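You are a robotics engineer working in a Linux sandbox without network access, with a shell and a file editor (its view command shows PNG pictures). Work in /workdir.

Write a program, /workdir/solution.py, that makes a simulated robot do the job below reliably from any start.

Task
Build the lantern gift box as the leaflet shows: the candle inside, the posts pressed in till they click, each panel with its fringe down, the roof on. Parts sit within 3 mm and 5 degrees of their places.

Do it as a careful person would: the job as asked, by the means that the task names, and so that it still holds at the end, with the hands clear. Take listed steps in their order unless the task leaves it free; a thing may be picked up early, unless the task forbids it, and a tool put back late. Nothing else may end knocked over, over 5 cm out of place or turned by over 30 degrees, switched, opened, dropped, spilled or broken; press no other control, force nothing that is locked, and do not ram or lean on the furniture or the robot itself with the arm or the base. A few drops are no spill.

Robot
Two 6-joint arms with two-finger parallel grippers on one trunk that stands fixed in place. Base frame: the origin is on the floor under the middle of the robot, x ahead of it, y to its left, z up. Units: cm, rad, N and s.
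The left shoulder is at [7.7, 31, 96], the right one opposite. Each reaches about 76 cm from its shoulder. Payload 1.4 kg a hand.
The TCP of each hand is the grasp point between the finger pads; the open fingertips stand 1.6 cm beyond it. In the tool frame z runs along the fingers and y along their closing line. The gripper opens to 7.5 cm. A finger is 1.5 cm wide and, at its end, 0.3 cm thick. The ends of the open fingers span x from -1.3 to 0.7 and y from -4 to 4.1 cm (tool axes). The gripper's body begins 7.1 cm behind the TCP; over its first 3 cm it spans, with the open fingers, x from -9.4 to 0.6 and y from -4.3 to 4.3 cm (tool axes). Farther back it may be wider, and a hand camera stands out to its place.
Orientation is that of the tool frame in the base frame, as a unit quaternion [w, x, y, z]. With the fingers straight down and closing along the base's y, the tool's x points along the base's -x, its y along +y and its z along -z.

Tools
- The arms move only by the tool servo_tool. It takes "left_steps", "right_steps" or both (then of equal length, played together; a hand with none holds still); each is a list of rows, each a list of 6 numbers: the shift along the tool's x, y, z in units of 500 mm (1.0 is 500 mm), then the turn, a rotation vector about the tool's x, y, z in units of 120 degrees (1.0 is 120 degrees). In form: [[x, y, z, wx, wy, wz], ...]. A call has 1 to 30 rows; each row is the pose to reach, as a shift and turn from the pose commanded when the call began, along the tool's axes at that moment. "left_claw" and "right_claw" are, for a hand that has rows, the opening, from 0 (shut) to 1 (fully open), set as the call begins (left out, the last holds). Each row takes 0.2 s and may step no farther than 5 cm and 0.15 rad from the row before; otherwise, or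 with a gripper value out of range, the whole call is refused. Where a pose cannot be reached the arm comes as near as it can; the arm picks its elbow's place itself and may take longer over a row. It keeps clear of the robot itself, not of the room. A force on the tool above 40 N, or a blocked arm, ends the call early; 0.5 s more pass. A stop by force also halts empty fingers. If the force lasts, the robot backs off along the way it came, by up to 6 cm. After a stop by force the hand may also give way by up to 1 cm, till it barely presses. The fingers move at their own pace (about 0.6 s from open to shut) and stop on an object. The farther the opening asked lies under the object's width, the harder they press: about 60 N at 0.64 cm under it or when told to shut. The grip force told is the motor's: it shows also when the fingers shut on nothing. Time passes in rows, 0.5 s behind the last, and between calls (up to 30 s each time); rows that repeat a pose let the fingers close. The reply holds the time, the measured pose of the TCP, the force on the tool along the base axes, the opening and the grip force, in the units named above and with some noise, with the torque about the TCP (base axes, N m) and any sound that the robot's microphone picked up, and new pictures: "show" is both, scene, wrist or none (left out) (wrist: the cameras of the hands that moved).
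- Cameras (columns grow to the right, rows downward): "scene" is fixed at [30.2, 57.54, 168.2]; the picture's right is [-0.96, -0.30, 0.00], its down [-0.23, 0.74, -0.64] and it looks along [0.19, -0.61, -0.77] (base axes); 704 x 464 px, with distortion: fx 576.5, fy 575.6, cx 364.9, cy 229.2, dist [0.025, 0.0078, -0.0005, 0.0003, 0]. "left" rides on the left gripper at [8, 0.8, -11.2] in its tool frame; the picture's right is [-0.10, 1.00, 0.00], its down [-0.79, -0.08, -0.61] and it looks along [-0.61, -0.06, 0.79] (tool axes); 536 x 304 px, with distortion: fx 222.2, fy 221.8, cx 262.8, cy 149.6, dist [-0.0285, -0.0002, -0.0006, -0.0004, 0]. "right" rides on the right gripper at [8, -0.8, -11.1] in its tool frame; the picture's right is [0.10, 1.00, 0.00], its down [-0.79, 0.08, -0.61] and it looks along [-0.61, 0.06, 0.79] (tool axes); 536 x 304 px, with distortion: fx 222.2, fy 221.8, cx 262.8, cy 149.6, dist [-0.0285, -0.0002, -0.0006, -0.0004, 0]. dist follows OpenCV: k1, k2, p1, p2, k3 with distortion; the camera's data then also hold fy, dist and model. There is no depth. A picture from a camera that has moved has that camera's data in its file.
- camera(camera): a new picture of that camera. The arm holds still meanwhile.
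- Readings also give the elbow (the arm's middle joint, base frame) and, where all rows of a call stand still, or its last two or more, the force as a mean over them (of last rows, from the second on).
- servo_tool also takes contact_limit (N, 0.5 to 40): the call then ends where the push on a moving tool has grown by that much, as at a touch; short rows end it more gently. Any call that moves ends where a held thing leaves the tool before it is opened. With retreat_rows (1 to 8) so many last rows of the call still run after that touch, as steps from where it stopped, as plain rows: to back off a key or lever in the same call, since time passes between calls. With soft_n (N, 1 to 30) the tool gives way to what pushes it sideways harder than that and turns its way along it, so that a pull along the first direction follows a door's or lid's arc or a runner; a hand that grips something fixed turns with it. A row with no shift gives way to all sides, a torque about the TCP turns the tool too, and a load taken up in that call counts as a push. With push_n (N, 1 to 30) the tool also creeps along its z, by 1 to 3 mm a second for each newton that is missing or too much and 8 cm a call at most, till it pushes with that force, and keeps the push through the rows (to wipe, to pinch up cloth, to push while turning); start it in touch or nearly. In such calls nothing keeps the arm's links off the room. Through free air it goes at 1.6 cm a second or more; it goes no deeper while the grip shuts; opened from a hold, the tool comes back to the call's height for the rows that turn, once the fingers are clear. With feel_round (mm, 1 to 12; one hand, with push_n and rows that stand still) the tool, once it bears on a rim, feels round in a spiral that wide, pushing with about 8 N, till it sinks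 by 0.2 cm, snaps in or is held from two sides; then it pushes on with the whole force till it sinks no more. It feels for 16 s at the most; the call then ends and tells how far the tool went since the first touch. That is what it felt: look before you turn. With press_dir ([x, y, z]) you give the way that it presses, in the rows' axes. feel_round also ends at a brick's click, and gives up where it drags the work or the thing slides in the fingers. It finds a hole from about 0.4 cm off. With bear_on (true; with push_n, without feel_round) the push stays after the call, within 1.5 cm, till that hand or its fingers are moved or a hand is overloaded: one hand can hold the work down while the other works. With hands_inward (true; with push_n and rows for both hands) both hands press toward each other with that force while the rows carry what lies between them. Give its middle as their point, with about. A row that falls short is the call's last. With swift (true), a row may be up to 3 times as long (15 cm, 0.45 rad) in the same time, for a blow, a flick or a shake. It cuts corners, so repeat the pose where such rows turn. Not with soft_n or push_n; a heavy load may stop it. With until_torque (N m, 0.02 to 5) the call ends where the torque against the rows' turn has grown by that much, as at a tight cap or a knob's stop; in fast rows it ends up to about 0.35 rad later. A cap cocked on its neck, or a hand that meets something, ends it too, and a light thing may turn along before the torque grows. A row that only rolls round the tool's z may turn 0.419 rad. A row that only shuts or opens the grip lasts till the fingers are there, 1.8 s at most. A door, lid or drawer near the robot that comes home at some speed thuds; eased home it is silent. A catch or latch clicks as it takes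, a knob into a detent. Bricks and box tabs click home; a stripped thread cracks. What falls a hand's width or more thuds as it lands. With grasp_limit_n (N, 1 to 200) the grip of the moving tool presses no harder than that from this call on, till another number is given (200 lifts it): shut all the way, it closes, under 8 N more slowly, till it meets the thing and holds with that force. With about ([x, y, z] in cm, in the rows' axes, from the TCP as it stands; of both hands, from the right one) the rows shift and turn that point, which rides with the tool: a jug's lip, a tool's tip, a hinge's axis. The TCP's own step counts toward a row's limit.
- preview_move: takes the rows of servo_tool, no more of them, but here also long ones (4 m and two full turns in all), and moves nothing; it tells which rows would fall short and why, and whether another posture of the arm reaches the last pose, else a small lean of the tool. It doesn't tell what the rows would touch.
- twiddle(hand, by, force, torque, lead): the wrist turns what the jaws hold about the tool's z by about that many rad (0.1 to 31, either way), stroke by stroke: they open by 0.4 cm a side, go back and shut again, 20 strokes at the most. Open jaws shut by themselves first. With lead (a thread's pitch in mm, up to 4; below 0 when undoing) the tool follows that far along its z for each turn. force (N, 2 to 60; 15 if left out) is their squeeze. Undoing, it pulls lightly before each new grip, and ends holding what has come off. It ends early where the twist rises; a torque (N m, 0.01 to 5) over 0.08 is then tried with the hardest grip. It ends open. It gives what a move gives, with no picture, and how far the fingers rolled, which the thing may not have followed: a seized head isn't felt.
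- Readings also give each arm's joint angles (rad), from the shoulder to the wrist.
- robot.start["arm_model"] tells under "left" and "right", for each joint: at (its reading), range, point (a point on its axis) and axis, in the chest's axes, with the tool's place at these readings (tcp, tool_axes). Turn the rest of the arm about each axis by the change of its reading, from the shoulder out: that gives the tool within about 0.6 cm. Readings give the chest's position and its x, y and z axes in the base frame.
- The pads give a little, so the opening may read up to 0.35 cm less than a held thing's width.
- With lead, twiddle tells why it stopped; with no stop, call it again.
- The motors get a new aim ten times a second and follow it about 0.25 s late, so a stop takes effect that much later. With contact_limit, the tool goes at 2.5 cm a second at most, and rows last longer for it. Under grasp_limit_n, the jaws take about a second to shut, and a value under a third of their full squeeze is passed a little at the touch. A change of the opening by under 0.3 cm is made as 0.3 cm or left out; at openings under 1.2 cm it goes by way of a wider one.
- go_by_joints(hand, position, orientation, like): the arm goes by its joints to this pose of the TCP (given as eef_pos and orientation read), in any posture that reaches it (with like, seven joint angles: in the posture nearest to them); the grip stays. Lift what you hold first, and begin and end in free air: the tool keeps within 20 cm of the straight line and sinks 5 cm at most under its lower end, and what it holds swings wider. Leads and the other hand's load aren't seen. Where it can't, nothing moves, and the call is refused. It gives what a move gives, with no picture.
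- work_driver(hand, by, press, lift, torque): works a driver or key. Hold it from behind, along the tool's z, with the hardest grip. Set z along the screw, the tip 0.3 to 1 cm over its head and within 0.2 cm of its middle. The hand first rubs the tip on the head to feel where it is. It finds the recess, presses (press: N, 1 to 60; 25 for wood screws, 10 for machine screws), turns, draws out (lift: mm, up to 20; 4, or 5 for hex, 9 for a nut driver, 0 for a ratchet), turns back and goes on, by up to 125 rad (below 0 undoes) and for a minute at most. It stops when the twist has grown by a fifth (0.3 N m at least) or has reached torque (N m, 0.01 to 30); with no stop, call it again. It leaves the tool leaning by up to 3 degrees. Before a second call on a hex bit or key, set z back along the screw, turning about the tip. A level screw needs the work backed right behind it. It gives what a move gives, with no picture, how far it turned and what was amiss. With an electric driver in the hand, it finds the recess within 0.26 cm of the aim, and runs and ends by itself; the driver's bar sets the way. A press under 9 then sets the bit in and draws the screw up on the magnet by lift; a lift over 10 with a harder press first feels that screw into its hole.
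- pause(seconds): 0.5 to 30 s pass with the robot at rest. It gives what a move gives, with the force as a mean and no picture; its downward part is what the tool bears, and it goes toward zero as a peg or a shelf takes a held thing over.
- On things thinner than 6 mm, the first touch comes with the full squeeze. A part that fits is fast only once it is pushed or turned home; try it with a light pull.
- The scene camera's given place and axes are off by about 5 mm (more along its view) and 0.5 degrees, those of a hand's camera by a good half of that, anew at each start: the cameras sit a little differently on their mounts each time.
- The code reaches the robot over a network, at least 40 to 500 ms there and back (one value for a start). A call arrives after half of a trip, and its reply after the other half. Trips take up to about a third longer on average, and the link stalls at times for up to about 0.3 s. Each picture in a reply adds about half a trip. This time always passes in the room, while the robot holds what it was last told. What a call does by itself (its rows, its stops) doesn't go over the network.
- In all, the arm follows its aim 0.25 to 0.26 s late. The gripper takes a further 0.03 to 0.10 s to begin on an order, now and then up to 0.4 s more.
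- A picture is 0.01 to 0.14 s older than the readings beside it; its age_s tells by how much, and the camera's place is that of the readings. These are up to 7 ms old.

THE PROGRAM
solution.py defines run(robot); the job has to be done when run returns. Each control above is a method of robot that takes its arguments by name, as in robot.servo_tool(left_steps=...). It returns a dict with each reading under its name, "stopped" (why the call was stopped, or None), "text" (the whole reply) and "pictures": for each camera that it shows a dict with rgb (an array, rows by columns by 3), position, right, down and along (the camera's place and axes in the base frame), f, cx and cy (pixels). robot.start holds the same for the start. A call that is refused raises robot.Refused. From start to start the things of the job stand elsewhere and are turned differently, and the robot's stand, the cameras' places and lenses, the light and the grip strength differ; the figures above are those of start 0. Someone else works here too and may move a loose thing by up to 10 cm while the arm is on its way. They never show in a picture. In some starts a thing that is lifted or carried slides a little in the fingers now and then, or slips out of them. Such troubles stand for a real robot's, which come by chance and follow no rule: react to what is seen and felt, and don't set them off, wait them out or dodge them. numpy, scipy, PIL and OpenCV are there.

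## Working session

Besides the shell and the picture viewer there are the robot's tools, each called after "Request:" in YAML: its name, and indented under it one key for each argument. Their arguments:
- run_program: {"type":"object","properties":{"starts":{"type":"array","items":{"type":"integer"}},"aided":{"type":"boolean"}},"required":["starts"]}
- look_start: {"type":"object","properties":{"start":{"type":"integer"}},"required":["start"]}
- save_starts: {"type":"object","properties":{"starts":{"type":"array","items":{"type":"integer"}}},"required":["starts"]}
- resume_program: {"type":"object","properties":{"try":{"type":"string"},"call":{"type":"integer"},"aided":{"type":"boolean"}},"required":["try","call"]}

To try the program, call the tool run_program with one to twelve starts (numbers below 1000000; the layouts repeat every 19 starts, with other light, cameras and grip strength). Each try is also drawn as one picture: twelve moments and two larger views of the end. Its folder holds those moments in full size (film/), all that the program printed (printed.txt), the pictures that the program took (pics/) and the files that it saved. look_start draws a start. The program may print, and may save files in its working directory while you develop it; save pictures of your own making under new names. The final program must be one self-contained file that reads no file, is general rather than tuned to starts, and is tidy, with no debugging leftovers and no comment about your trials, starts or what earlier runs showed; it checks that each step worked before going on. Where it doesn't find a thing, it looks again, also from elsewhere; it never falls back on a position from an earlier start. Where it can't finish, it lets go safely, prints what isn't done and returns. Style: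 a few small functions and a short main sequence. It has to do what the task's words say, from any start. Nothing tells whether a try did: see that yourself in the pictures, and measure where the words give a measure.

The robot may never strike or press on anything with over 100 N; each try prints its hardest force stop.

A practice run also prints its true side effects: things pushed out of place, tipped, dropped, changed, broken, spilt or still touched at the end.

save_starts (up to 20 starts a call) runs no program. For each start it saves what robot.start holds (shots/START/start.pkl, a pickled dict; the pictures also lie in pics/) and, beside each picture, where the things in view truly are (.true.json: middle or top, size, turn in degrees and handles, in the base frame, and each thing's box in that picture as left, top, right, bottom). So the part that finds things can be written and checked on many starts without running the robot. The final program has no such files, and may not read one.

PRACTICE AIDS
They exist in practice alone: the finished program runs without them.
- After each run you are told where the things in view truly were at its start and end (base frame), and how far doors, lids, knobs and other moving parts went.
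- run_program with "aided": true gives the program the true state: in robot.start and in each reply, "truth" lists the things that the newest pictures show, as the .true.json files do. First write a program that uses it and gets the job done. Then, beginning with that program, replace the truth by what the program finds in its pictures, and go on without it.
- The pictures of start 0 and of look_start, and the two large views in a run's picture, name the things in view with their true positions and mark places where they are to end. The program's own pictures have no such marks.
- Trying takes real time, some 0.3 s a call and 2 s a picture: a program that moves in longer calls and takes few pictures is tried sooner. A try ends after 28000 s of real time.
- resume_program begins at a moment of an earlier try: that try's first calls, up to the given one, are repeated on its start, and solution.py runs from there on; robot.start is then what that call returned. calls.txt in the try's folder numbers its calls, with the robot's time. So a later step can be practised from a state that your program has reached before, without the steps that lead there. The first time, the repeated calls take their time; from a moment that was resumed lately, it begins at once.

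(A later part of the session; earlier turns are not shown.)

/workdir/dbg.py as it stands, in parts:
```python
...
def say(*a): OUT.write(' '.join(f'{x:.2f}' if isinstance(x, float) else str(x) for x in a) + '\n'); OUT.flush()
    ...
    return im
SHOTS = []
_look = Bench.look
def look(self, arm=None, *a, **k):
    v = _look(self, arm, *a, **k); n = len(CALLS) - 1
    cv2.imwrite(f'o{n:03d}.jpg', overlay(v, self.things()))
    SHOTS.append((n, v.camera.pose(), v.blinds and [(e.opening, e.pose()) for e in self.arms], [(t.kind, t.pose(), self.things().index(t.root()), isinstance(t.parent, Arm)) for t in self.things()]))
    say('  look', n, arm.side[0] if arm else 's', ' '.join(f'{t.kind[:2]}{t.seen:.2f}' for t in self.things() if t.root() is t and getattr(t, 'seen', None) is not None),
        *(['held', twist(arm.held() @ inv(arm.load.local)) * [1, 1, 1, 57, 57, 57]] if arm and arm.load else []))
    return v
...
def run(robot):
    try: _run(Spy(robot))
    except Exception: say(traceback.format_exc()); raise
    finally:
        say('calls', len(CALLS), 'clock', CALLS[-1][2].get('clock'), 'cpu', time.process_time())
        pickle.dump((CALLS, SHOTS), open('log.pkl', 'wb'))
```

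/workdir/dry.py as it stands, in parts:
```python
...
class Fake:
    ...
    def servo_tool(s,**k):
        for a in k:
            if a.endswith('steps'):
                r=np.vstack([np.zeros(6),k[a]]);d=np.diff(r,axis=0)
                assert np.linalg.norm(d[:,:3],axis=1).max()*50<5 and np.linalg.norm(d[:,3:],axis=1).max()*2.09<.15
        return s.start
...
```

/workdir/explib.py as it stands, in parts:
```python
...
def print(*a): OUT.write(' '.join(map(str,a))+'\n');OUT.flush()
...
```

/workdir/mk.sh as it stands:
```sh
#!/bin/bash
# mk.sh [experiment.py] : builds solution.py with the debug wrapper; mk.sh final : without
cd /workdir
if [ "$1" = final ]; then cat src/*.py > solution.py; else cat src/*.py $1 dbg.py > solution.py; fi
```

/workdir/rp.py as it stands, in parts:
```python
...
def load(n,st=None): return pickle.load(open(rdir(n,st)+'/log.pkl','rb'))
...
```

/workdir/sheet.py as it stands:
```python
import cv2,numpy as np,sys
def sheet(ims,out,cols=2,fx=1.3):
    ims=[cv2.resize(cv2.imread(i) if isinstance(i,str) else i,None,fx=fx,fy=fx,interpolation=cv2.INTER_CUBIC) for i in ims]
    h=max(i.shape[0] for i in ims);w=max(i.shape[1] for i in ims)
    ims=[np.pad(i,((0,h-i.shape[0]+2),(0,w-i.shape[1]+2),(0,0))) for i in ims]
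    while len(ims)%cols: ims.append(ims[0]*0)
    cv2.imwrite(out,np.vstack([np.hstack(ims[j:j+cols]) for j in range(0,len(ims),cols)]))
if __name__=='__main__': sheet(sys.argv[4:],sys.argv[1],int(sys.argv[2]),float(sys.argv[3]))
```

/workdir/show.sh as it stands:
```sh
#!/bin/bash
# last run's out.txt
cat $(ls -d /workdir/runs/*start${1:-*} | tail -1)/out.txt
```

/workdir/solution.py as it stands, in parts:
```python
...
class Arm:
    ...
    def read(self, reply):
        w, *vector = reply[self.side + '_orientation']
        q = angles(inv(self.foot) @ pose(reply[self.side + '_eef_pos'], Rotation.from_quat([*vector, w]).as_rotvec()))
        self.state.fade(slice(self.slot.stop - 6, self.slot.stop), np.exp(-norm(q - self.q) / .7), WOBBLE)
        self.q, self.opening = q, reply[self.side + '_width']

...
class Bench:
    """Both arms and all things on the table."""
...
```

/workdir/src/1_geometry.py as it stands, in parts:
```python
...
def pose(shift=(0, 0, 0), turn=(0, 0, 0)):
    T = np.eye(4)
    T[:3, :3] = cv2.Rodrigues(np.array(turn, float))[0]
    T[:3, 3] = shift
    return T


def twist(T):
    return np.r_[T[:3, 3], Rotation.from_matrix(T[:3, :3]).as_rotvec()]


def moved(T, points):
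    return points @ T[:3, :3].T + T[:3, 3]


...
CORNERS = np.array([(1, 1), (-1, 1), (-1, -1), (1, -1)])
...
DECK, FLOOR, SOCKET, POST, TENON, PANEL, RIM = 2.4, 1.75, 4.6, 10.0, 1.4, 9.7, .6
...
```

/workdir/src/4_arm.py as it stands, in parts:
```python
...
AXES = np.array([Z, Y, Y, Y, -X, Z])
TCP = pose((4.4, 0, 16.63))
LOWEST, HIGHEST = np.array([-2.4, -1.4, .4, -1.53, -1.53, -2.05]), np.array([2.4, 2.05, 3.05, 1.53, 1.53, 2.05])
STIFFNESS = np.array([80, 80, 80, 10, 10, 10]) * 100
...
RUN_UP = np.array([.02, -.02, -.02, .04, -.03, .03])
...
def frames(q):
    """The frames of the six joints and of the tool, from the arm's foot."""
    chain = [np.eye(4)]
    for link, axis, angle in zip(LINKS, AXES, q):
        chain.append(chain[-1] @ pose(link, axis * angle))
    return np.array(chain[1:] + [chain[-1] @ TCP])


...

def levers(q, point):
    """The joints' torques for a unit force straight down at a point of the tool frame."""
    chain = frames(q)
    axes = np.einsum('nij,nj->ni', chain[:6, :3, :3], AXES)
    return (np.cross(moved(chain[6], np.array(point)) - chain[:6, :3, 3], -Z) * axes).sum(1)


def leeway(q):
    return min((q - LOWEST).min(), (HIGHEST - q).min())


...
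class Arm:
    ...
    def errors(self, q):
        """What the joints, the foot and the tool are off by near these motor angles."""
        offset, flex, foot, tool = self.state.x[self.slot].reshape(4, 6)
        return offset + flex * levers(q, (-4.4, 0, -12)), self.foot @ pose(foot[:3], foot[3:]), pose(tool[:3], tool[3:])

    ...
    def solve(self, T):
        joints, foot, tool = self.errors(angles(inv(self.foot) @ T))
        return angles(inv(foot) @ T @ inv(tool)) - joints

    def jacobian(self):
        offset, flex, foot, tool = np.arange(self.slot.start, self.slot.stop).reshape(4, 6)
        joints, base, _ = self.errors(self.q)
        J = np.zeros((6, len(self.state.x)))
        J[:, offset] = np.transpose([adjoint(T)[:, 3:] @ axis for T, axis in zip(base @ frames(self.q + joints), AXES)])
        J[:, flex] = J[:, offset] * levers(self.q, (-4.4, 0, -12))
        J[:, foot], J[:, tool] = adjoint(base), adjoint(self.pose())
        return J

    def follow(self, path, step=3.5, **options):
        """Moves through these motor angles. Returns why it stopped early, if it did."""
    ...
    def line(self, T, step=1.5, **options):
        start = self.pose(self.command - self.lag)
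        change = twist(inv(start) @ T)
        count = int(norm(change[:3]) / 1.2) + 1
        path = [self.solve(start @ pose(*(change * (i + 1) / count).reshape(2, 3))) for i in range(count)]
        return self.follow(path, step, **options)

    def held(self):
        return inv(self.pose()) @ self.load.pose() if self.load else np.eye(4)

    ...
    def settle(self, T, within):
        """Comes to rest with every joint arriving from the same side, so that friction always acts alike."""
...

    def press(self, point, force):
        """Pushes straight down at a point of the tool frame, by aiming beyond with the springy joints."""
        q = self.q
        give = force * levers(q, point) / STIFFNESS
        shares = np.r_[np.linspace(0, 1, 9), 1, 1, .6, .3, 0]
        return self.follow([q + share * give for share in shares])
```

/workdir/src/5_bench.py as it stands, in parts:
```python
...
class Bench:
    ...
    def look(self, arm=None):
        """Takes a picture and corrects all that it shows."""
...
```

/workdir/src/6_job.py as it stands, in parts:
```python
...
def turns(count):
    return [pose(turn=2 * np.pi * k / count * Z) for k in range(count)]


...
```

```bash
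cd /workdir
./show.sh | cut -c1-150 | tail -n +151 | grep -v -E "settle|look" | head -90
```

```text
  hover [ 0.02 -0.07  1.79 -0.06  0.15 -0.  ]
  down [ 0.07  0.04  1.35  0.2   0.11 -0.26] 0
  down [ 0.08  0.03  1.39  0.23  0.12 -0.18]
  hover [-0.    0.04  1.81 -0.17 -0.29 -0.29]
  down [ 0.05  0.06  1.37  0.15 -0.16 -0.1 ] 0
  down [ 0.1   0.05  1.44  0.19 -0.21 -0.11]
  hover [-0.01  0.    1.82 -0.08  0.02 -0.21]
  down [-0.03 -0.03  1.29  0.18  0.14 -0.44] 0
  down [-0.01 -0.03  1.36  0.16  0.12 -0.45]
  press 10 [-0.3  -0.42  1.57 -0.52  1.02  0.07] False
  press 17 [-0.31 -0.41  1.58 -0.35  1.17  0.18] False
  press 25 [-0.41 -0.33  1.55 -0.18  1.47  0.32] False
  press 33 [-0.3  -0.42  1.6  -0.02  1.32  0.29] False
  left at [-0.18 -0.02 -0.01  0.14 -0.39 -0.18] 0.05
   true base [([35.1, 0.2, 75.2], 0.0, 0)]
   true post [([30.5, 4.8, 80.7], -90.0, 0), ([30.2, -4.7, 82.1], 1.0, 0), ([39.7, 4.8, 80.7], 1.0, 0), ([39.7, -4.4, 80.7], -89.0, 0)]
PLAN panel left 0.16 10.00 [44.01 29.16] [35.15  4.74]
  took panel 0.20 [ 0.09  0.04  0.19 -0.24  0.4   0.25]
  hover [ 0.06  0.01 10.44 -0.03  0.11 -0.2 ]
  down [ 0.08  0.08  8.4  -0.14  0.22 -0.21] 0
  down [ 0.04  0.03  8.42 -0.19  0.2  -0.17]
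  bottom [ 0.01  0.01  0.01 -0.3   0.31 -0.22]
  left at [ 0.   -0.02  0.01 -0.14  0.02 -0.23] 0.98
   true base [([35.1, 0.2, 75.2], 0.0, 0)]
   true panel [([35.1, 4.8, 81.2], 180.0, 0), ([47.5, 28.3, 79.6], -105.0, 0), ([51.1, 27.3, 79.6], -105.0, 0), ([54.7, 26.4, 79.6], -105.0, 0)]
PLAN panel left 0.10 10.00 [47.53 28.29] [30.58  0.15]
  took panel 0.20 [ 0.07  0.17  0.13 -0.1   0.26 -0.03]
  hover [-0.04 -0.01 10.39 -0.14  0.2  -0.13]
  down [-0.11 -0.06  8.56 -0.07  0.1  -0.15] 0
  down [-0.11 -0.06  8.58 -0.06  0.07 -0.13]
  bottom [-0.11 -0.07  0.76 -0.32  0.14  0.02]
  left at [ 0.    0.   -0.   -0.04 -0.04  0.46] 0.25
   true base [([35.1, 0.2, 75.2], 0.0, 0)]
   true panel [([35.1, 4.8, 81.2], 180.0, 0), ([24.6, -0.2, 75.4], 90.0, 105), ([51.1, 27.3, 79.6], -105.0, 0), ([54.7, 26.4, 79.6], -105.0, 0)]
PLAN panel left 0.27 15.00 [51.12 27.34] [35.15 -4.41]
  took panel 0.20 [ 0.07  0.04  0.11 -0.17  0.13  0.28]
  hover [ 0.01 -0.02 10.32 -0.24  0.18  0.03]
  down [ 0.12  0.    8.28 -0.13  0.06  0.02] 0
  down [ 0.13 -0.03  8.19 -0.31  0.01 -0.  ]
  bottom [-0.08 -0.    0.03 -0.01  0.47  0.24]
  left at [ 0.    0.05  0.01 -0.16 -0.03  0.06] 1.00
   true base [([35.1, 0.2, 75.2], 0.0, 0)]
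   true panel [([35.1, 4.8, 81.2], 180.0, 0), ([24.6, -0.2, 75.4], 90.0, 105), ([35.1, -4.5, 81.2], -180.0, 0), ([54.6, 26.4, 79.6], -105.0, 0)]
PLAN panel left 0.40 20.00 [54.63 26.43] [39.73  0.16]
  took panel 0.22 [ 0.16  0.21  0.24 -0.28  0.1   0.28]
  hover [ 0.01 -0.01 10.45 -0.28  0.08 -0.09]
  down [-0.1  -0.01  8.44 -0.15  0.02  0.34] 0
  down [-0.1  -0.03  8.44 -0.12  0.1   0.44]
  bottom [ 0.03 -0.06  0.07 -0.29  0.06  0.19]
  left at [-0.   -0.02  0.    0.32  0.01 -0.2 ] 0.67
   true base [([35.1, 0.2, 75.2], 0.0, 0)]
   true panel [([35.1, 4.8, 81.2], -180.0, 0), ([24.5, -0.2, 75.4], 90.0, 105), ([35.1, -4.5, 81.2], -179.0, 0), ([39.7, 0.3, 81.2], 90.0, 0)]
PLAN roof right 0.29 25.00 [ 60.38 -33.94] [35.07  0.18]
  took roof 2.09 [-0.26  0.1  -0.    0.18 -0.4   0.06]
  hover [-0.02  0.03  0.95 -0.05 -0.01  0.14]
  down [ 0.02 -0.04 -0.15 -0.16 -0.04  0.13] 0
  down [ 0.04 -0.02 -0.11 -0.11 -0.08  0.11]
  left at [ 0.05  0.02 -0.07 -0.09 -0.21  0.2 ] 0.80
   true base [([35.1, 0.2, 75.2], 0.0, 0)]
   true roof [([35.0, 0.2, 89.1], 90.0, 0)]
calls 432 clock 854.40 cpu 50.70
```

```bash
cd /workdir && python3 -c "
import cv2
from sheet import sheet
d='runs/011_start10/'
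ims=[cv2.imread(d+f'o{n:03d}.jpg') for n in (43,57,84,86,203,205)]
sheet([i[:330,130:680] for i in ims],'v/a.png',3,1)"
```

```text
(no output)
```

View /workdir/v/a.png

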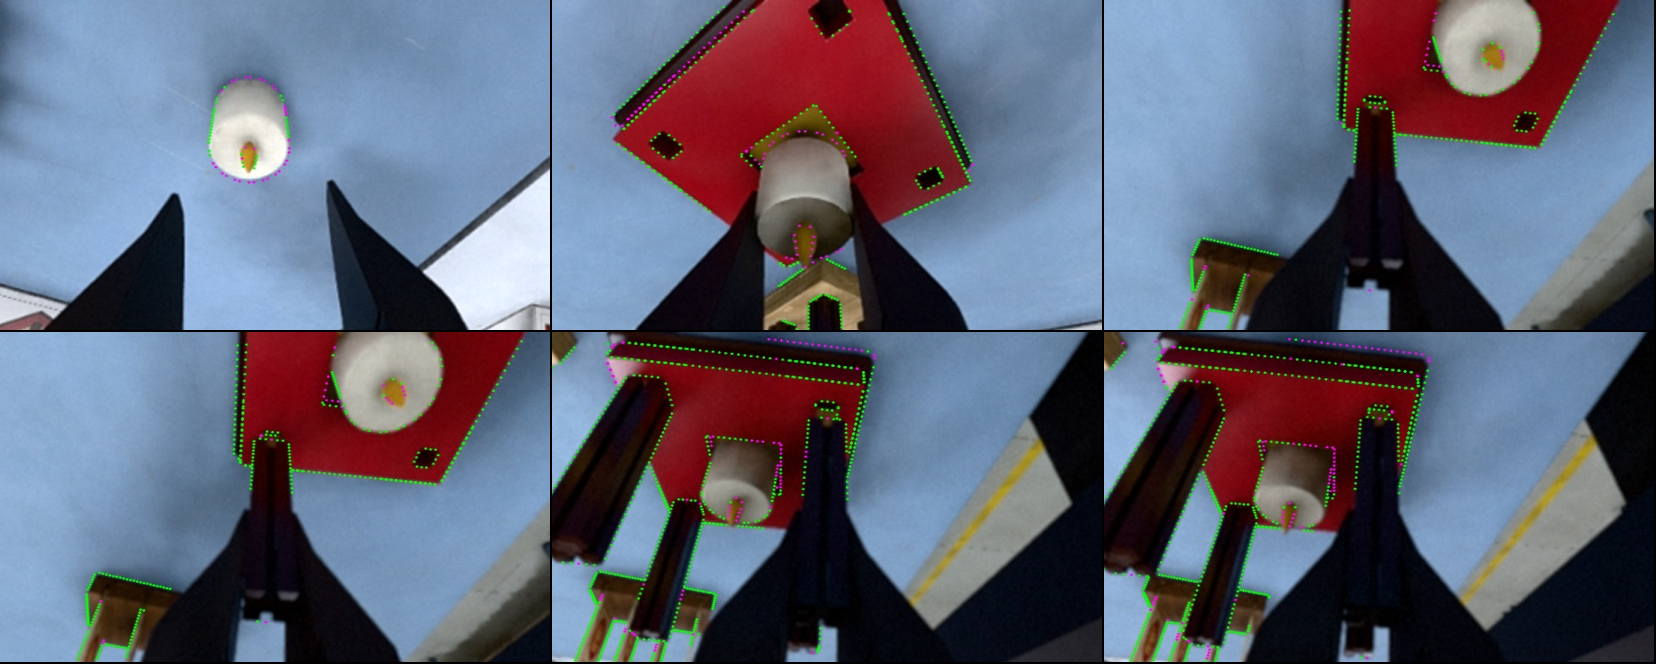

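```bash
cd /workdir && ls runs/011_start10 | grep -v jpg; sed -n '200,206p' runs/011_start10/calls.txt | cut -c1-120
python3 - <<'E'
s=open('dbg.py').read()
s=s.replace("    say('  look', n,","""    r = self.robot
    for o in [self] + self.arms: o.robot = None
    SNAPS[n] = pickle.dumps(freeze(self))
    for o in [self] + self.arms: o.robot = r
    say('  look', n,""")
s=s.replace("SHOTS = []\n",'''SHOTS = []; SNAPS = {}
def nodes(b): return b.arms + [b.camera] + [a.camera for a in b.arms] + b.loose + b.posts + b.panels
def freeze(b):
    N = nodes(b); ix = lambda t: None if t is None else N.index(t)
    return dict(x=b.state.x, P=b.state.P, things=[(ix(t.parent), t.local) for t in N[2:]], arms=[(a.q, a.command, a.lag, a.opening, ix(a.load)) for a in b.arms])
def thaw(robot, folder, n):
    C, _, S = pickle.load(open(f'/workdir/runs/{folder}/log.pkl', 'rb')); d = pickle.loads(S[n]); now = robot.start
    robot.start = C[0][2]; b = Bench(robot); robot.start = now; N = nodes(b); get = lambda i: None if i is None else N[i]
    b.state.x, b.state.P = d['x'], d['P']
    for t, (p, l) in zip(N[2:], d['things']): t.parent, t.local = get(p), l
    for a, (q, c, l, o, i) in zip(b.arms, d['arms']): a.q, a.command, a.lag, a.opening, a.load = q, c, l, o, get(i)
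    return b
''')
s=s.replace("pickle.dump((CALLS, SHOTS), open","pickle.dump((CALLS, SHOTS, SNAPS), open")
open('dbg.py','w').write(s)
E
./mk.sh e.py
cat > replay.py <<'E'
# replay.py folder : runs the current solution.py on the logged replies of that try, in /tmp/rp
import sys,os,pickle,runpy
C=pickle.load(open(f'/workdir/runs/{sys.argv[1]}/log.pkl','rb'))[0]
class End(BaseException):pass
class R:
    start=C[0][2];i=0
    class Refused(Exception):pass
    def __getattr__(s,n):
        def f(**k):
            s.i+=1
            if s.i>=len(C) or C[s.i][0]!=n or set(k)!=set(C[s.i][1]):print('diverged/ended at',s.i,n,list(k));raise End
            return C[s.i][2]
        return f
os.makedirs('/tmp/rp',exist_ok=True);os.system('rm -f /tmp/rp/*');os.chdir('/tmp/rp')
try: runpy.run_path('/workdir/solution.py')['run'](R())
except End: pass
E
time python3 replay.py 011_start10; tail -2 /tmp/rp/out.txt; cp /tmp/rp/log.pkl runs/011_start10/log.pkl; cp e.py e_full.py; df -h /workdir | tail -1; du -sh runs
```

```text
calls.txt
film
film.png
log.pkl
out.txt
pics
printed.txt
solution.py
200 400.1 s servo_tool
201 402.2 s servo_tool
202 404.2 s servo_tool
203 405.0 s servo_tool
204 407.7 s servo_tool
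205 408.5 s servo_tool
206 410.2 s servo_tool
  look 429 r ba0.50 st0.87 ra1.00
calls 432 clock 854.40 cpu 87.50
/dev/vda        252G  2.8G   79G   4% /
398M	runs
real	0m49.507s
user	1m27.212s
sys	0m0.534s
```

```bash
cd /workdir && cat > e.py <<'E'

def run(robot):
    b=thaw(robot,'011_start10',203);a=b.arms[1];part=a.load;rng=np.random.default_rng(1)
    seat=min([pose((SOCKET*c[0],SOCKET*c[1],DECK))@t for c in CORNERS for t in turns(4)],key=lambda s:norm(twist(inv(b.base.pose()@s)@part.pose())*[1,1,1,5,5,5]))
    say(twist(seat),twist(a.held()))
    tool=lambda x,y,h:b.base.pose()@seat@pose((x,y,h))@inv(a.held())
    rel=lambda:twist(inv(b.base.pose()@seat)@part.pose())*[1,1,1,57,57,57]
    for i in range(40):
        x,y=rng.normal(size=2)*.1+[-.05,0]
        if i%8==0: a.settle(tool(0,0,1.8),.1);b.look(a)
        q=a.solve(tool(x,y,1.8));a.follow([q+RUN_UP*s for s in(1,1,.5)]+[a.solve(tool(x,y,h)) for h in(1.8,1.6,1.4,1.2,1,.8,.6,.6)])
        say('peck',np.array([x,y]),rel())
        a.line(tool(0,0,2))
    for x,y in((.15,.1),(-.2,.1),(0,-.25),(.25,-.2)):
        a.settle(tool(x,y,1.8),.1);b.look(a);a.line(tool(x,y,1.3),step=.4);say('start',rel())
        r=robot.servo_tool(right_steps=[[0]*6]*3,push_n=9,feel_round=4,press_dir=(-a.pose()[2,:3]).tolist());a.read(r);a.command=a.q+a.lag
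        say('feel',r['clock'],rel());b.look(a);say(rel())
        a.line(tool(0,0,2.2))
    for x,y in((.15,.1),(-.2,.1),(0,-.25),(.25,-.2),(.1,0),(-.1,-.1)):
        a.settle(tool(x,y,1.8),.1);b.look(a);a.line(tool(x,y,.9),step=.4);say('start',rel())
        for k in range(3):
            a.follow([a.solve(tool(x+r*np.cos(t),y+r*np.sin(t),.9)) for t,r in zip(np.arange(16)*np.pi/4,np.linspace(.2*k+.1,.2*k+.3,16))]);say('  wiggle',k,rel())
            if rel()[2]<1.15:break
        a.line(tool(0,0,2.2))
E
./mk.sh e.py
```

```text
(no output)
```

Request:
resume_program:
  try: "011_start10"
  call: 203

```text
start 10: the program ran to its end; ended at 825 s after 188 calls; force stops 0; side effects: ln post1 is still touched; picture: runs/012_start10/film.png
truly, at the start (base frame, cm): lantern base middle [52.0, 9.5, 75.2], turned 33.0 degrees; battery candle middle [51.0, 46.1, 76.8], turned -34.0 degrees; lantern panel middle [44.0, 29.2, 79.6], turned -105.0 degrees; lantern panel middle [47.6, 28.3, 79.6], turned -105.0 degrees; lantern panel middle [51.1, 27.3, 79.6], turned -105.0 degrees; lantern panel middle [54.7, 26.4, 79.6], turned -105.0 degrees; lantern roof middle [60.2, -33.5, 77.5], turned 65.0 degrees; lantern post middle [47.1, -6.9, 80.5], turned -76.0 degrees; lantern post middle [52.5, -5.6, 80.5], turned -76.0 degrees; lantern post middle [48.4, -12.3, 80.5], turned -76.0 degrees; lantern post middle [53.8, -11.0, 80.5], turned -76.0 degrees; panel rack middle [49.3, 27.8, 75.2], turned -105.0 degrees; yellow gift soap middle [44.0, 76.5, 75.6], turned 0.0 degrees
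truly, at the end (base frame, cm): lantern base middle [35.1, 0.2, 75.2], turned 0.0 degrees; battery candle middle [35.1, 0.1, 78.5], turned -90.0 degrees; lantern panel middle [44.0, 29.2, 79.6], turned -105.0 degrees; lantern panel middle [47.6, 28.3, 79.6], turned -105.0 degrees; lantern panel middle [51.1, 27.3, 79.6], turned -105.0 degrees; lantern panel middle [54.7, 26.4, 79.6], turned -105.0 degrees; lantern roof middle [60.2, -33.5, 77.5], turned 65.0 degrees; lantern post middle [30.4, 4.8, 80.7], turned -89.0 degrees; lantern post middle [30.8, -4.4, 82.4], turned 0.0 degrees; lantern post middle [39.6, 4.8, 80.7], turned 1.0 degrees; lantern post middle [39.7, -4.4, 80.7], turned -89.0 degrees; post stand middle [50.0, -9.1, 75.1], turned -76.0 degrees; panel rack middle [49.3, 27.8, 75.2], turned -105.0 degrees; yellow gift soap middle [44.0, 76.5, 75.6], turned 0.0 degrees
truly, parts that move: red gift tray right inner wall turns from 90 (shut) to 0 (open) degrees: 0 at the start, 0 to 0 on the way, 0 at the end; red gift tray right wall top turns from 90 (shut) to 0 (open) degrees: 0 at the start, 0 to 0 on the way, 0 at the end
```

```bash
cd /workdir; ./show.sh | cut -c1-250 | grep -v -E "settle|look" | head -120
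```

```text
[-4.6 -4.6  2.4  0.   0.   0. ] [ 2.53  0.05  6.15  2.03 -2.03 -0.35]
peck [-0.02  0.08] [-0.14  0.07  1.34  0.16 -0.    0.08]
peck [-0.02 -0.13] [-0.05 -0.1   0.53  0.16  0.19 -0.05]
peck [0.04 0.04] [-0.    0.01  1.4  -0.06  0.14 -0.23]
peck [-0.1   0.06] [-0.18  0.05  1.34  0.02 -0.    0.07]
peck [-0.01  0.03] [ 0.01 -0.03  1.33 -0.15 -0.14 -0.04]
peck [-0.05  0.05] [ 0.02  0.    1.32  0.18  0.04 -0.1 ]
peck [-0.12 -0.02] [-0.2   0.03  0.56  0.03  0.13  0.25]
peck [-0.1   0.06] [-0.14 -0.01  1.33  0.2  -0.13 -0.13]
peck [-0.05 -0.03] [-0.01  0.02  1.34 -0.01 -0.1  -0.17]
peck [-0.13 -0.03] [-0.07  0.08  1.36  0.33 -0.42 -0.24]
peck [-0.05 -0.03] [-0.03  0.04  1.32  0.35 -0.08 -0.25]
peck [0.08 0.1 ] [ 0.11  0.16  1.45  0.26 -0.17 -0.19]
peck [-0.32 -0.19] [-0.3  -0.14  1.44  0.21 -0.08 -0.26]
peck [-0.07 -0.04] [ 0.   -0.03  1.29  0.52 -0.29  0.03]
peck [-0.03  0.02] [-0.06  0.11  1.36  0.2  -0.15  0.14]
peck [ 0.16 -0.11] [ 0.23 -0.11  1.43  0.19 -0.05 -0.33]
peck [-0.09  0.2 ] [ 0.04  0.33  1.41  0.53  0.18 -0.23]
peck [0.01 0.07] [ 0.17  0.25  1.41  0.37  0.32 -0.04]
peck [-0.1  -0.16] [ 0.   -0.09  0.69  0.29 -0.09 -0.04]
peck [-0.03  0.01] [ 0.05  0.05  1.33  0.39  0.22 -0.39]
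peck [-0.17 -0.07] [-0.09  0.    1.29  0.38  0.21 -0.32]
peck [-0.06 -0.09] [ 0.03  0.    1.3   0.31  0.13 -0.33]
peck [-0.06  0.01] [ 0.09  0.09  1.37  0.39  0.06 -0.35]
peck [-0.05 -0.05] [ 0.08  0.1   1.35  0.23  0.16 -0.  ]
peck [0.01 0.09] [ 0.08  0.18  1.41 -0.04 -0.2  -0.05]
peck [-0.02 -0.08] [0.06 0.1  1.36 0.12 0.12 0.02]
peck [ 0.02 -0.05] [ 0.25  0.08  1.42  0.05 -0.3   0.1 ]
peck [ 0.04 -0.11] [ 0.17  0.01  1.42 -0.12 -0.29  0.02]
peck [ 0.04 -0.  ] [ 0.2   0.08  1.42  0.16 -0.01 -0.1 ]
peck [-0.17 -0.03] [-0.03  0.07  1.33  0.08 -0.14  0.12]
peck [-0.04  0.03] [ 0.1   0.1   1.34  0.18 -0.01 -0.1 ]
peck [-0.15 -0.11] [ 0.04  0.03  1.27  0.01 -0.19 -0.05]
peck [-0.03 -0.05] [-0.03  0.04  1.27  0.14  0.22 -0.04]
peck [-0.03  0.08] [ 0.04  0.16  1.34  0.23  0.14 -0.06]
peck [-0.21  0.03] [-0.25  0.04  1.4   0.16  0.37 -0.01]
peck [ 0.07 -0.03] [ 0.03  0.07  1.31  0.32  0.06 -0.08]
peck [-0.13  0.08] [-0.02  0.19  1.41  0.17  0.02  0.08]
peck [-0.02  0.09] [ 0.04  0.1   1.32  0.25 -0.05  0.07]
peck [-0.08 -0.15] [ 0.   -0.06  0.73  0.42 -0.02 -0.09]
peck [-0.06 -0.04] [ 0.04 -0.07  1.29  0.01  0.04  0.01]
start [ 0.26  0.09  1.46  0.03  0.19 -0.05]
   ! 100 None {'the right tool went since the first touch': [0.02, 0.01, 0.0]}
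feel 610.00 [ 0.23  0.23  1.4   0.41 -0.02 -1.67]
[ 0.3   0.13  1.45  0.26 -0.13 -1.81]
start [-0.28  0.29  1.44  0.32  0.27  0.18]
   ! 109 None {'the right tool went since the first touch': [0.0, 0.02, 0.0]}
feel 639.40 [-0.35  0.45  1.38  0.34 -0.19 -0.99]
[-0.22  0.29  1.45  0.07 -0.22 -1.17]
start [ 0.11 -0.22  1.41 -0.07 -0.05  0.09]
   ! 118 stopped in row 3 (right hand): it sank and bears again, or is held from two sides; the commanded pose is now the measured one {'the right tool went since the first touch': [-0.09, 0.04, -1.17], 'stopped in row 3 (right hand)': 'it sank and b
feel 655.10 [-0.15 -0.05  0.23  0.1   0.25  0.15]
[-0.03 -0.11  0.23  0.02  0.24 -0.09]
start [ 0.29 -0.07  1.48 -0.14 -0.22 -0.09]
   ! 126 None {'the right tool went since the first touch': [0.02, 0.02, 0.0]}
feel 683.00 [ 0.21  0.15  1.41  0.31 -0.43 -1.21]
[ 0.33 -0.01  1.47  0.27 -0.41 -1.57]
start [0.09 0.11 1.41 0.12 0.3  0.  ]
  wiggle 0 [ 0.17  0.06  1.4   0.43  0.34 -0.15]
  wiggle 1 [ 0.18  0.03  1.37  0.6   0.65 -0.01]
  wiggle 2 [ 0.22 -0.02  1.35  0.92  1.31  0.05]
start [ 0.1   0.22  1.45  0.26 -0.32 -0.17]
  wiggle 0 [ 0.11  0.22  1.46  0.74 -0.32 -0.17]
  wiggle 1 [ 0.15  0.22  1.45  0.83 -0.09 -0.04]
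  wiggle 2 [0.19 0.22 1.46 0.9  0.12 0.17]
start [ 0.5   0.14  1.47  0.72 -0.75  0.27]
  wiggle 0 [ 0.54  0.1   1.48  1.24 -0.62 -0.37]
  wiggle 1 [ 0.58  0.06  1.48  1.54 -0.51 -0.02]
  wiggle 2 [ 0.63  0.01  1.46  1.71 -0.33 -0.06]
start [ 0.61  0.15  1.47  0.95 -0.49  0.17]
  wiggle 0 [ 0.63  0.13  1.48  1.36 -0.39  0.11]
  wiggle 1 [ 0.66  0.13  1.48  1.61 -0.29  0.04]
  wiggle 2 [0.7  0.12 1.45 1.84 0.08 0.29]
start [ 0.5   0.42  1.46  0.5  -0.63  0.34]
  wiggle 0 [ 0.55  0.35  1.46  0.99 -0.39 -0.02]
  wiggle 1 [ 0.54  0.36  1.46  1.39 -0.    0.14]
  wiggle 2 [0.64 0.35 1.46 1.56 0.34 0.13]
start [ 0.26  0.16  1.57  0.52 -0.44 -0.19]
  wiggle 0 [ 0.3   0.13  1.58  0.93 -0.5  -0.29]
  wiggle 1 [ 0.36  0.11  1.56  1.   -0.1  -0.2 ]
  wiggle 2 [ 0.37  0.1   1.59  1.5   0.04 -0.01]
calls 189 clock 825.10 cpu 10.14
```

```bash
cd /workdir
./show.sh | cut -c1-200 | grep -E "settle|look|start" | tail -24
python3 - <<'E'
s=open('src/4_arm.py').read()
a=s.index("def levers");b=s.index("def leeway")
s=s[:a]+'''def levers(q, point):
    """How a point of the tool frame moves with each joint."""
    chain = frames(q)
    axes = np.einsum('nij,nj->ni', chain[:6, :3, :3], AXES)
    return np.cross(axes, moved(chain[6], np.array(point)) - chain[:6, :3, 3])


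'''+s[b:]
s=s.replace("flex * levers(q, (-4.4, 0, -12))","flex * levers(q, HAND_MIDDLE)[:, 2]").replace("levers(self.q, (-4.4, 0, -12))","levers(self.q, HAND_MIDDLE)[:, 2]")
s=s.replace("TCP = pose((4.4, 0, 16.63))\n","TCP, HAND_MIDDLE = pose((4.4, 0, 16.63)), (-4.4, 0, -12)\n")
a=s.index("    def press(")
s=s[:a]+'''    def push(self, forces):
        """Pushes with the foot of the load, by aiming beyond what it touches with the springy joints."""
        give = np.array(forces) @ levers(self.q, self.held()[:3, 3]).T / STIFFNESS
        return self.follow(self.q + give)
'''
open('src/4_arm.py','w').write(s)
E
cat > e.py <<'E'

def run(robot):
    b=thaw(robot,'011_start10',203);a=b.arms[1];part=a.load;rng=np.random.default_rng(1)
    for e in b.arms: b.state.x[e.slot][6:12]*=-1;b.state.P[e.slot.start+6:e.slot.start+12]*=-1;b.state.P[:,e.slot.start+6:e.slot.start+12]*=-1
    seat=min([pose((SOCKET*c[0],SOCKET*c[1],DECK))@t for c in CORNERS for t in turns(4)],key=lambda s:norm(twist(inv(b.base.pose()@s)@part.pose())*[1,1,1,5,5,5]))
    tool=lambda x,y,h:b.base.pose()@seat@pose((x,y,h))@inv(a.held())
    rel=lambda:twist(inv(b.base.pose()@seat)@part.pose())*[1,1,1,57,57,57]
    for i in range(20):
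        t=rng.random()*6.28;r=.12+.1*rng.random();x,y=r*np.cos(t)-.03,r*np.sin(t)-.1
        a.settle(tool(x,y,1.9),.15)
        if i%7==0: b.look(a)
        a.line(tool(x,y,1.0),step=.4);s=rel()
        if s[2]>1.15:
            fv,fl=((4,2),(2.5,1.5),(7,2.5))[i%3]
            a.push([(0,0,-fv)]+[(fl*np.cos(t),fl*np.sin(t),-fv) for t in np.arange(10)*np.pi/4]+[(0,0,-fv)]);say('rock',fv,fl,s[:3]+[.03,.1,0],'->',rel()+[.03,.1,0,0,0,0])
        else: say('in',s[:3]+[.03,.1,0])
        a.line(tool(x,y,2.4))
E
./mk.sh e.py
```

```text
start [ 0.11 -0.22  1.41 -0.07 -0.05  0.09]
  look 119 r ba0.81 st0.77 ra0.88 po0.97 held [-0.07 -0.   -0.07 -0.14  1.65 -0.09]
  settle 123 0.02
  look 124 r ba0.81 st0.70 ra0.94 po0.89 held [-0.07 -0.   -0.07 -0.15  1.61 -0.1 ]
start [ 0.29 -0.07  1.48 -0.14 -0.22 -0.09]
  look 127 r ba0.83 st0.75 ra0.84 po0.92 held [-0.07 -0.   -0.08 -0.17  1.65 -0.1 ]
  settle 132 0.14
  look 133 r ba0.84 st0.87 ra0.95 po0.94 held [-0.07 -0.   -0.08 -0.16  1.8  -0.09]
start [0.09 0.11 1.41 0.12 0.3  0.  ]
  settle 142 0.32
  look 143 r ba0.87 st0.77 ra0.90 po0.97 held [-0.08 -0.   -0.07 -0.16  1.99 -0.09]
start [ 0.1   0.22  1.45  0.26 -0.32 -0.17]
  settle 152 0.59
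  look 153 r ba0.86 st0.74 ra0.92 po0.92 held [-0.08 -0.   -0.08 -0.17  2.2  -0.09]
start [ 0.5   0.14  1.47  0.72 -0.75  0.27]
  settle 162 0.49
  look 163 r ba0.85 st0.81 ra0.92 po0.84 held [-0.08 -0.   -0.08 -0.19  2.29 -0.11]
start [ 0.61  0.15  1.47  0.95 -0.49  0.17]
  settle 172 0.63
  look 173 r ba0.86 st0.69 ra0.92 po0.84 held [-0.09 -0.   -0.09 -0.19  2.39 -0.1 ]
start [ 0.5   0.42  1.46  0.5  -0.63  0.34]
  settle 182 0.43
  look 183 r ba0.86 st0.87 ra0.94 po0.89 held [-0.08 -0.01 -0.08 -0.17  2.69 -0.12]
start [ 0.26  0.16  1.57  0.52 -0.44 -0.19]
```

Request:
resume_program:
  try: "011_start10"
  call: 203

```text
start 10: the program ran to its end; ended at 565 s after 86 calls; force stops 0; side effects: ln post1 is still touched; picture: runs/013_start10/film.png
truly, at the start (base frame, cm): lantern base middle [52.0, 9.5, 75.2], turned 33.0 degrees; battery candle middle [51.0, 46.1, 76.8], turned -34.0 degrees; lantern panel middle [44.0, 29.2, 79.6], turned -105.0 degrees; lantern panel middle [47.6, 28.3, 79.6], turned -105.0 degrees; lantern panel middle [51.1, 27.3, 79.6], turned -105.0 degrees; lantern panel middle [54.7, 26.4, 79.6], turned -105.0 degrees; lantern roof middle [60.2, -33.5, 77.5], turned 65.0 degrees; lantern post middle [47.1, -6.9, 80.5], turned -76.0 degrees; lantern post middle [52.5, -5.6, 80.5], turned -76.0 degrees; lantern post middle [48.4, -12.3, 80.5], turned -76.0 degrees; lantern post middle [53.8, -11.0, 80.5], turned -76.0 degrees; panel rack middle [49.3, 27.8, 75.2], turned -105.0 degrees; yellow gift soap middle [44.0, 76.5, 75.6], turned 0.0 degrees
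truly, at the end (base frame, cm): lantern base middle [33.6, -1.2, 75.2], turned 2.0 degrees; battery candle middle [33.7, -1.2, 78.5], turned -88.0 degrees; lantern panel middle [44.0, 29.2, 79.6], turned -105.0 degrees; lantern panel middle [47.6, 28.3, 79.6], turned -105.0 degrees; lantern panel middle [51.1, 27.3, 79.6], turned -105.0 degrees; lantern panel middle [54.7, 26.4, 79.6], turned -105.0 degrees; lantern roof middle [60.2, -33.5, 77.5], turned 65.0 degrees; lantern post middle [28.8, 3.2, 80.7], turned -87.0 degrees; lantern post middle [29.2, -6.0, 82.5], turned 2.0 degrees; lantern post middle [38.0, 3.6, 80.7], turned 3.0 degrees; lantern post middle [38.4, -5.6, 80.7], turned -86.0 degrees; post stand middle [50.0, -9.1, 75.1], turned -76.0 degrees; panel rack middle [49.3, 27.8, 75.2], turned -105.0 degrees; yellow gift soap middle [44.0, 76.5, 75.6], turned 0.0 degrees
```

```bash
cd /workdir; ./show.sh | cut -c1-200 | grep -v -E "look" | head -120
```

```text
  settle 1 0.12
rock 4 2 [-0.28 -0.01  1.49] -> [-0.08 -0.08  0.97  0.41 -0.22 -0.21]
  settle 6 0.08
rock 2.50 1.50 [0.21 0.17 1.45] -> [ 0.68  0.34  1.46  1.   -0.84  0.16]
  settle 10 0.09
rock 7 2.50 [-0.06  0.15  1.39] -> [-0.89 -0.9   0.23 -1.7   2.09  0.65]
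  settle 15 0.14
rock 4 2 [ 0.11 -0.15  1.44] -> [ 0.49  0.1   1.45  0.85 -0.29 -0.14]
  settle 19 0.06
rock 2.50 1.50 [-0.05 -0.05  1.44] -> [ 0.19  0.22  1.46  0.94 -0.27  0.19]
  settle 23 0.06
rock 7 2.50 [-0.03 -0.19  1.44] -> [ 0.32 -0.18  1.41 -0.19 -0.62  0.29]
  settle 27 0.08
rock 4 2 [-0.08  0.26  1.43] -> [ 0.18  0.37  1.43  0.16 -0.43  0.08]
  settle 31 0.11
rock 2.50 1.50 [0.46 0.73 1.43] -> [ 0.9   0.89  1.43  1.33 -1.67 -0.26]
  settle 38 0.07
rock 7 2.50 [0.12 0.16 1.37] -> [-0.53 -0.72  0.16 -1.53  1.26  0.31]
  settle 42 0.06
rock 4 2 [0.04 0.26 1.43] -> [ 0.94  0.62  1.41  1.16 -1.45  0.36]
  settle 46 0.05
rock 2.50 1.50 [-0.15 -0.19  1.39] -> [ 0.28  0.18  1.43  0.44 -0.04  0.22]
  settle 50 0.10
rock 7 2.50 [-0.15  0.06  1.39] -> [ 1.04  0.26  1.4   0.61 -1.41 -0.37]
  settle 55 0.03
rock 4 2 [ 0.24 -0.01  1.65] -> [ 1.28  0.28  1.66  0.67 -1.78  0.38]
  settle 60 0.15
rock 2.50 1.50 [-0.05  0.04  1.61] -> [ 0.75  0.69  1.65  1.44 -0.87  0.22]
  settle 65 0.08
rock 7 2.50 [0.47 0.49 1.65] -> [ 0.41  0.46  1.62  0.69 -0.4  -0.05]
  settle 70 0.15
in [-0.05 -0.02  0.99]
  settle 73 0.11
in [-0.04 -0.1   1.14]
  settle 76 0.10
in [-0.04 -0.08  1.06]
  settle 79 0.14
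rock 4 2 [ 0.14 -0.04  1.61] -> [ 0.85  0.44  1.61  0.86 -0.9   0.07]
  settle 83 0.14
rock 2.50 1.50 [0.02 0.1  1.54] -> [-0.19 -0.    1.04  0.38 -0.01  0.56]
calls 87 clock 564.80 cpu 2.60
```

```bash
cd /workdir; ls; wc -l src/*
```

```text
a.py
ba.py
dbg.py
dev.py
dry.py
e.py
e_full.py
explib.py
fr.py
ka.py
kin.py
lg.py
mk.sh
pics
reach.py
replay.py
rp.py
runs
sheet.py
shots
show.sh
solution.py
src
start0
t1.py
t2.py
tab.py
v
vis0.py
  106 src/1_geometry.py
   63 src/2_filter.py
  167 src/3_vision.py
  175 src/4_arm.py
  114 src/5_bench.py
  126 src/6_job.py
  751 total
```

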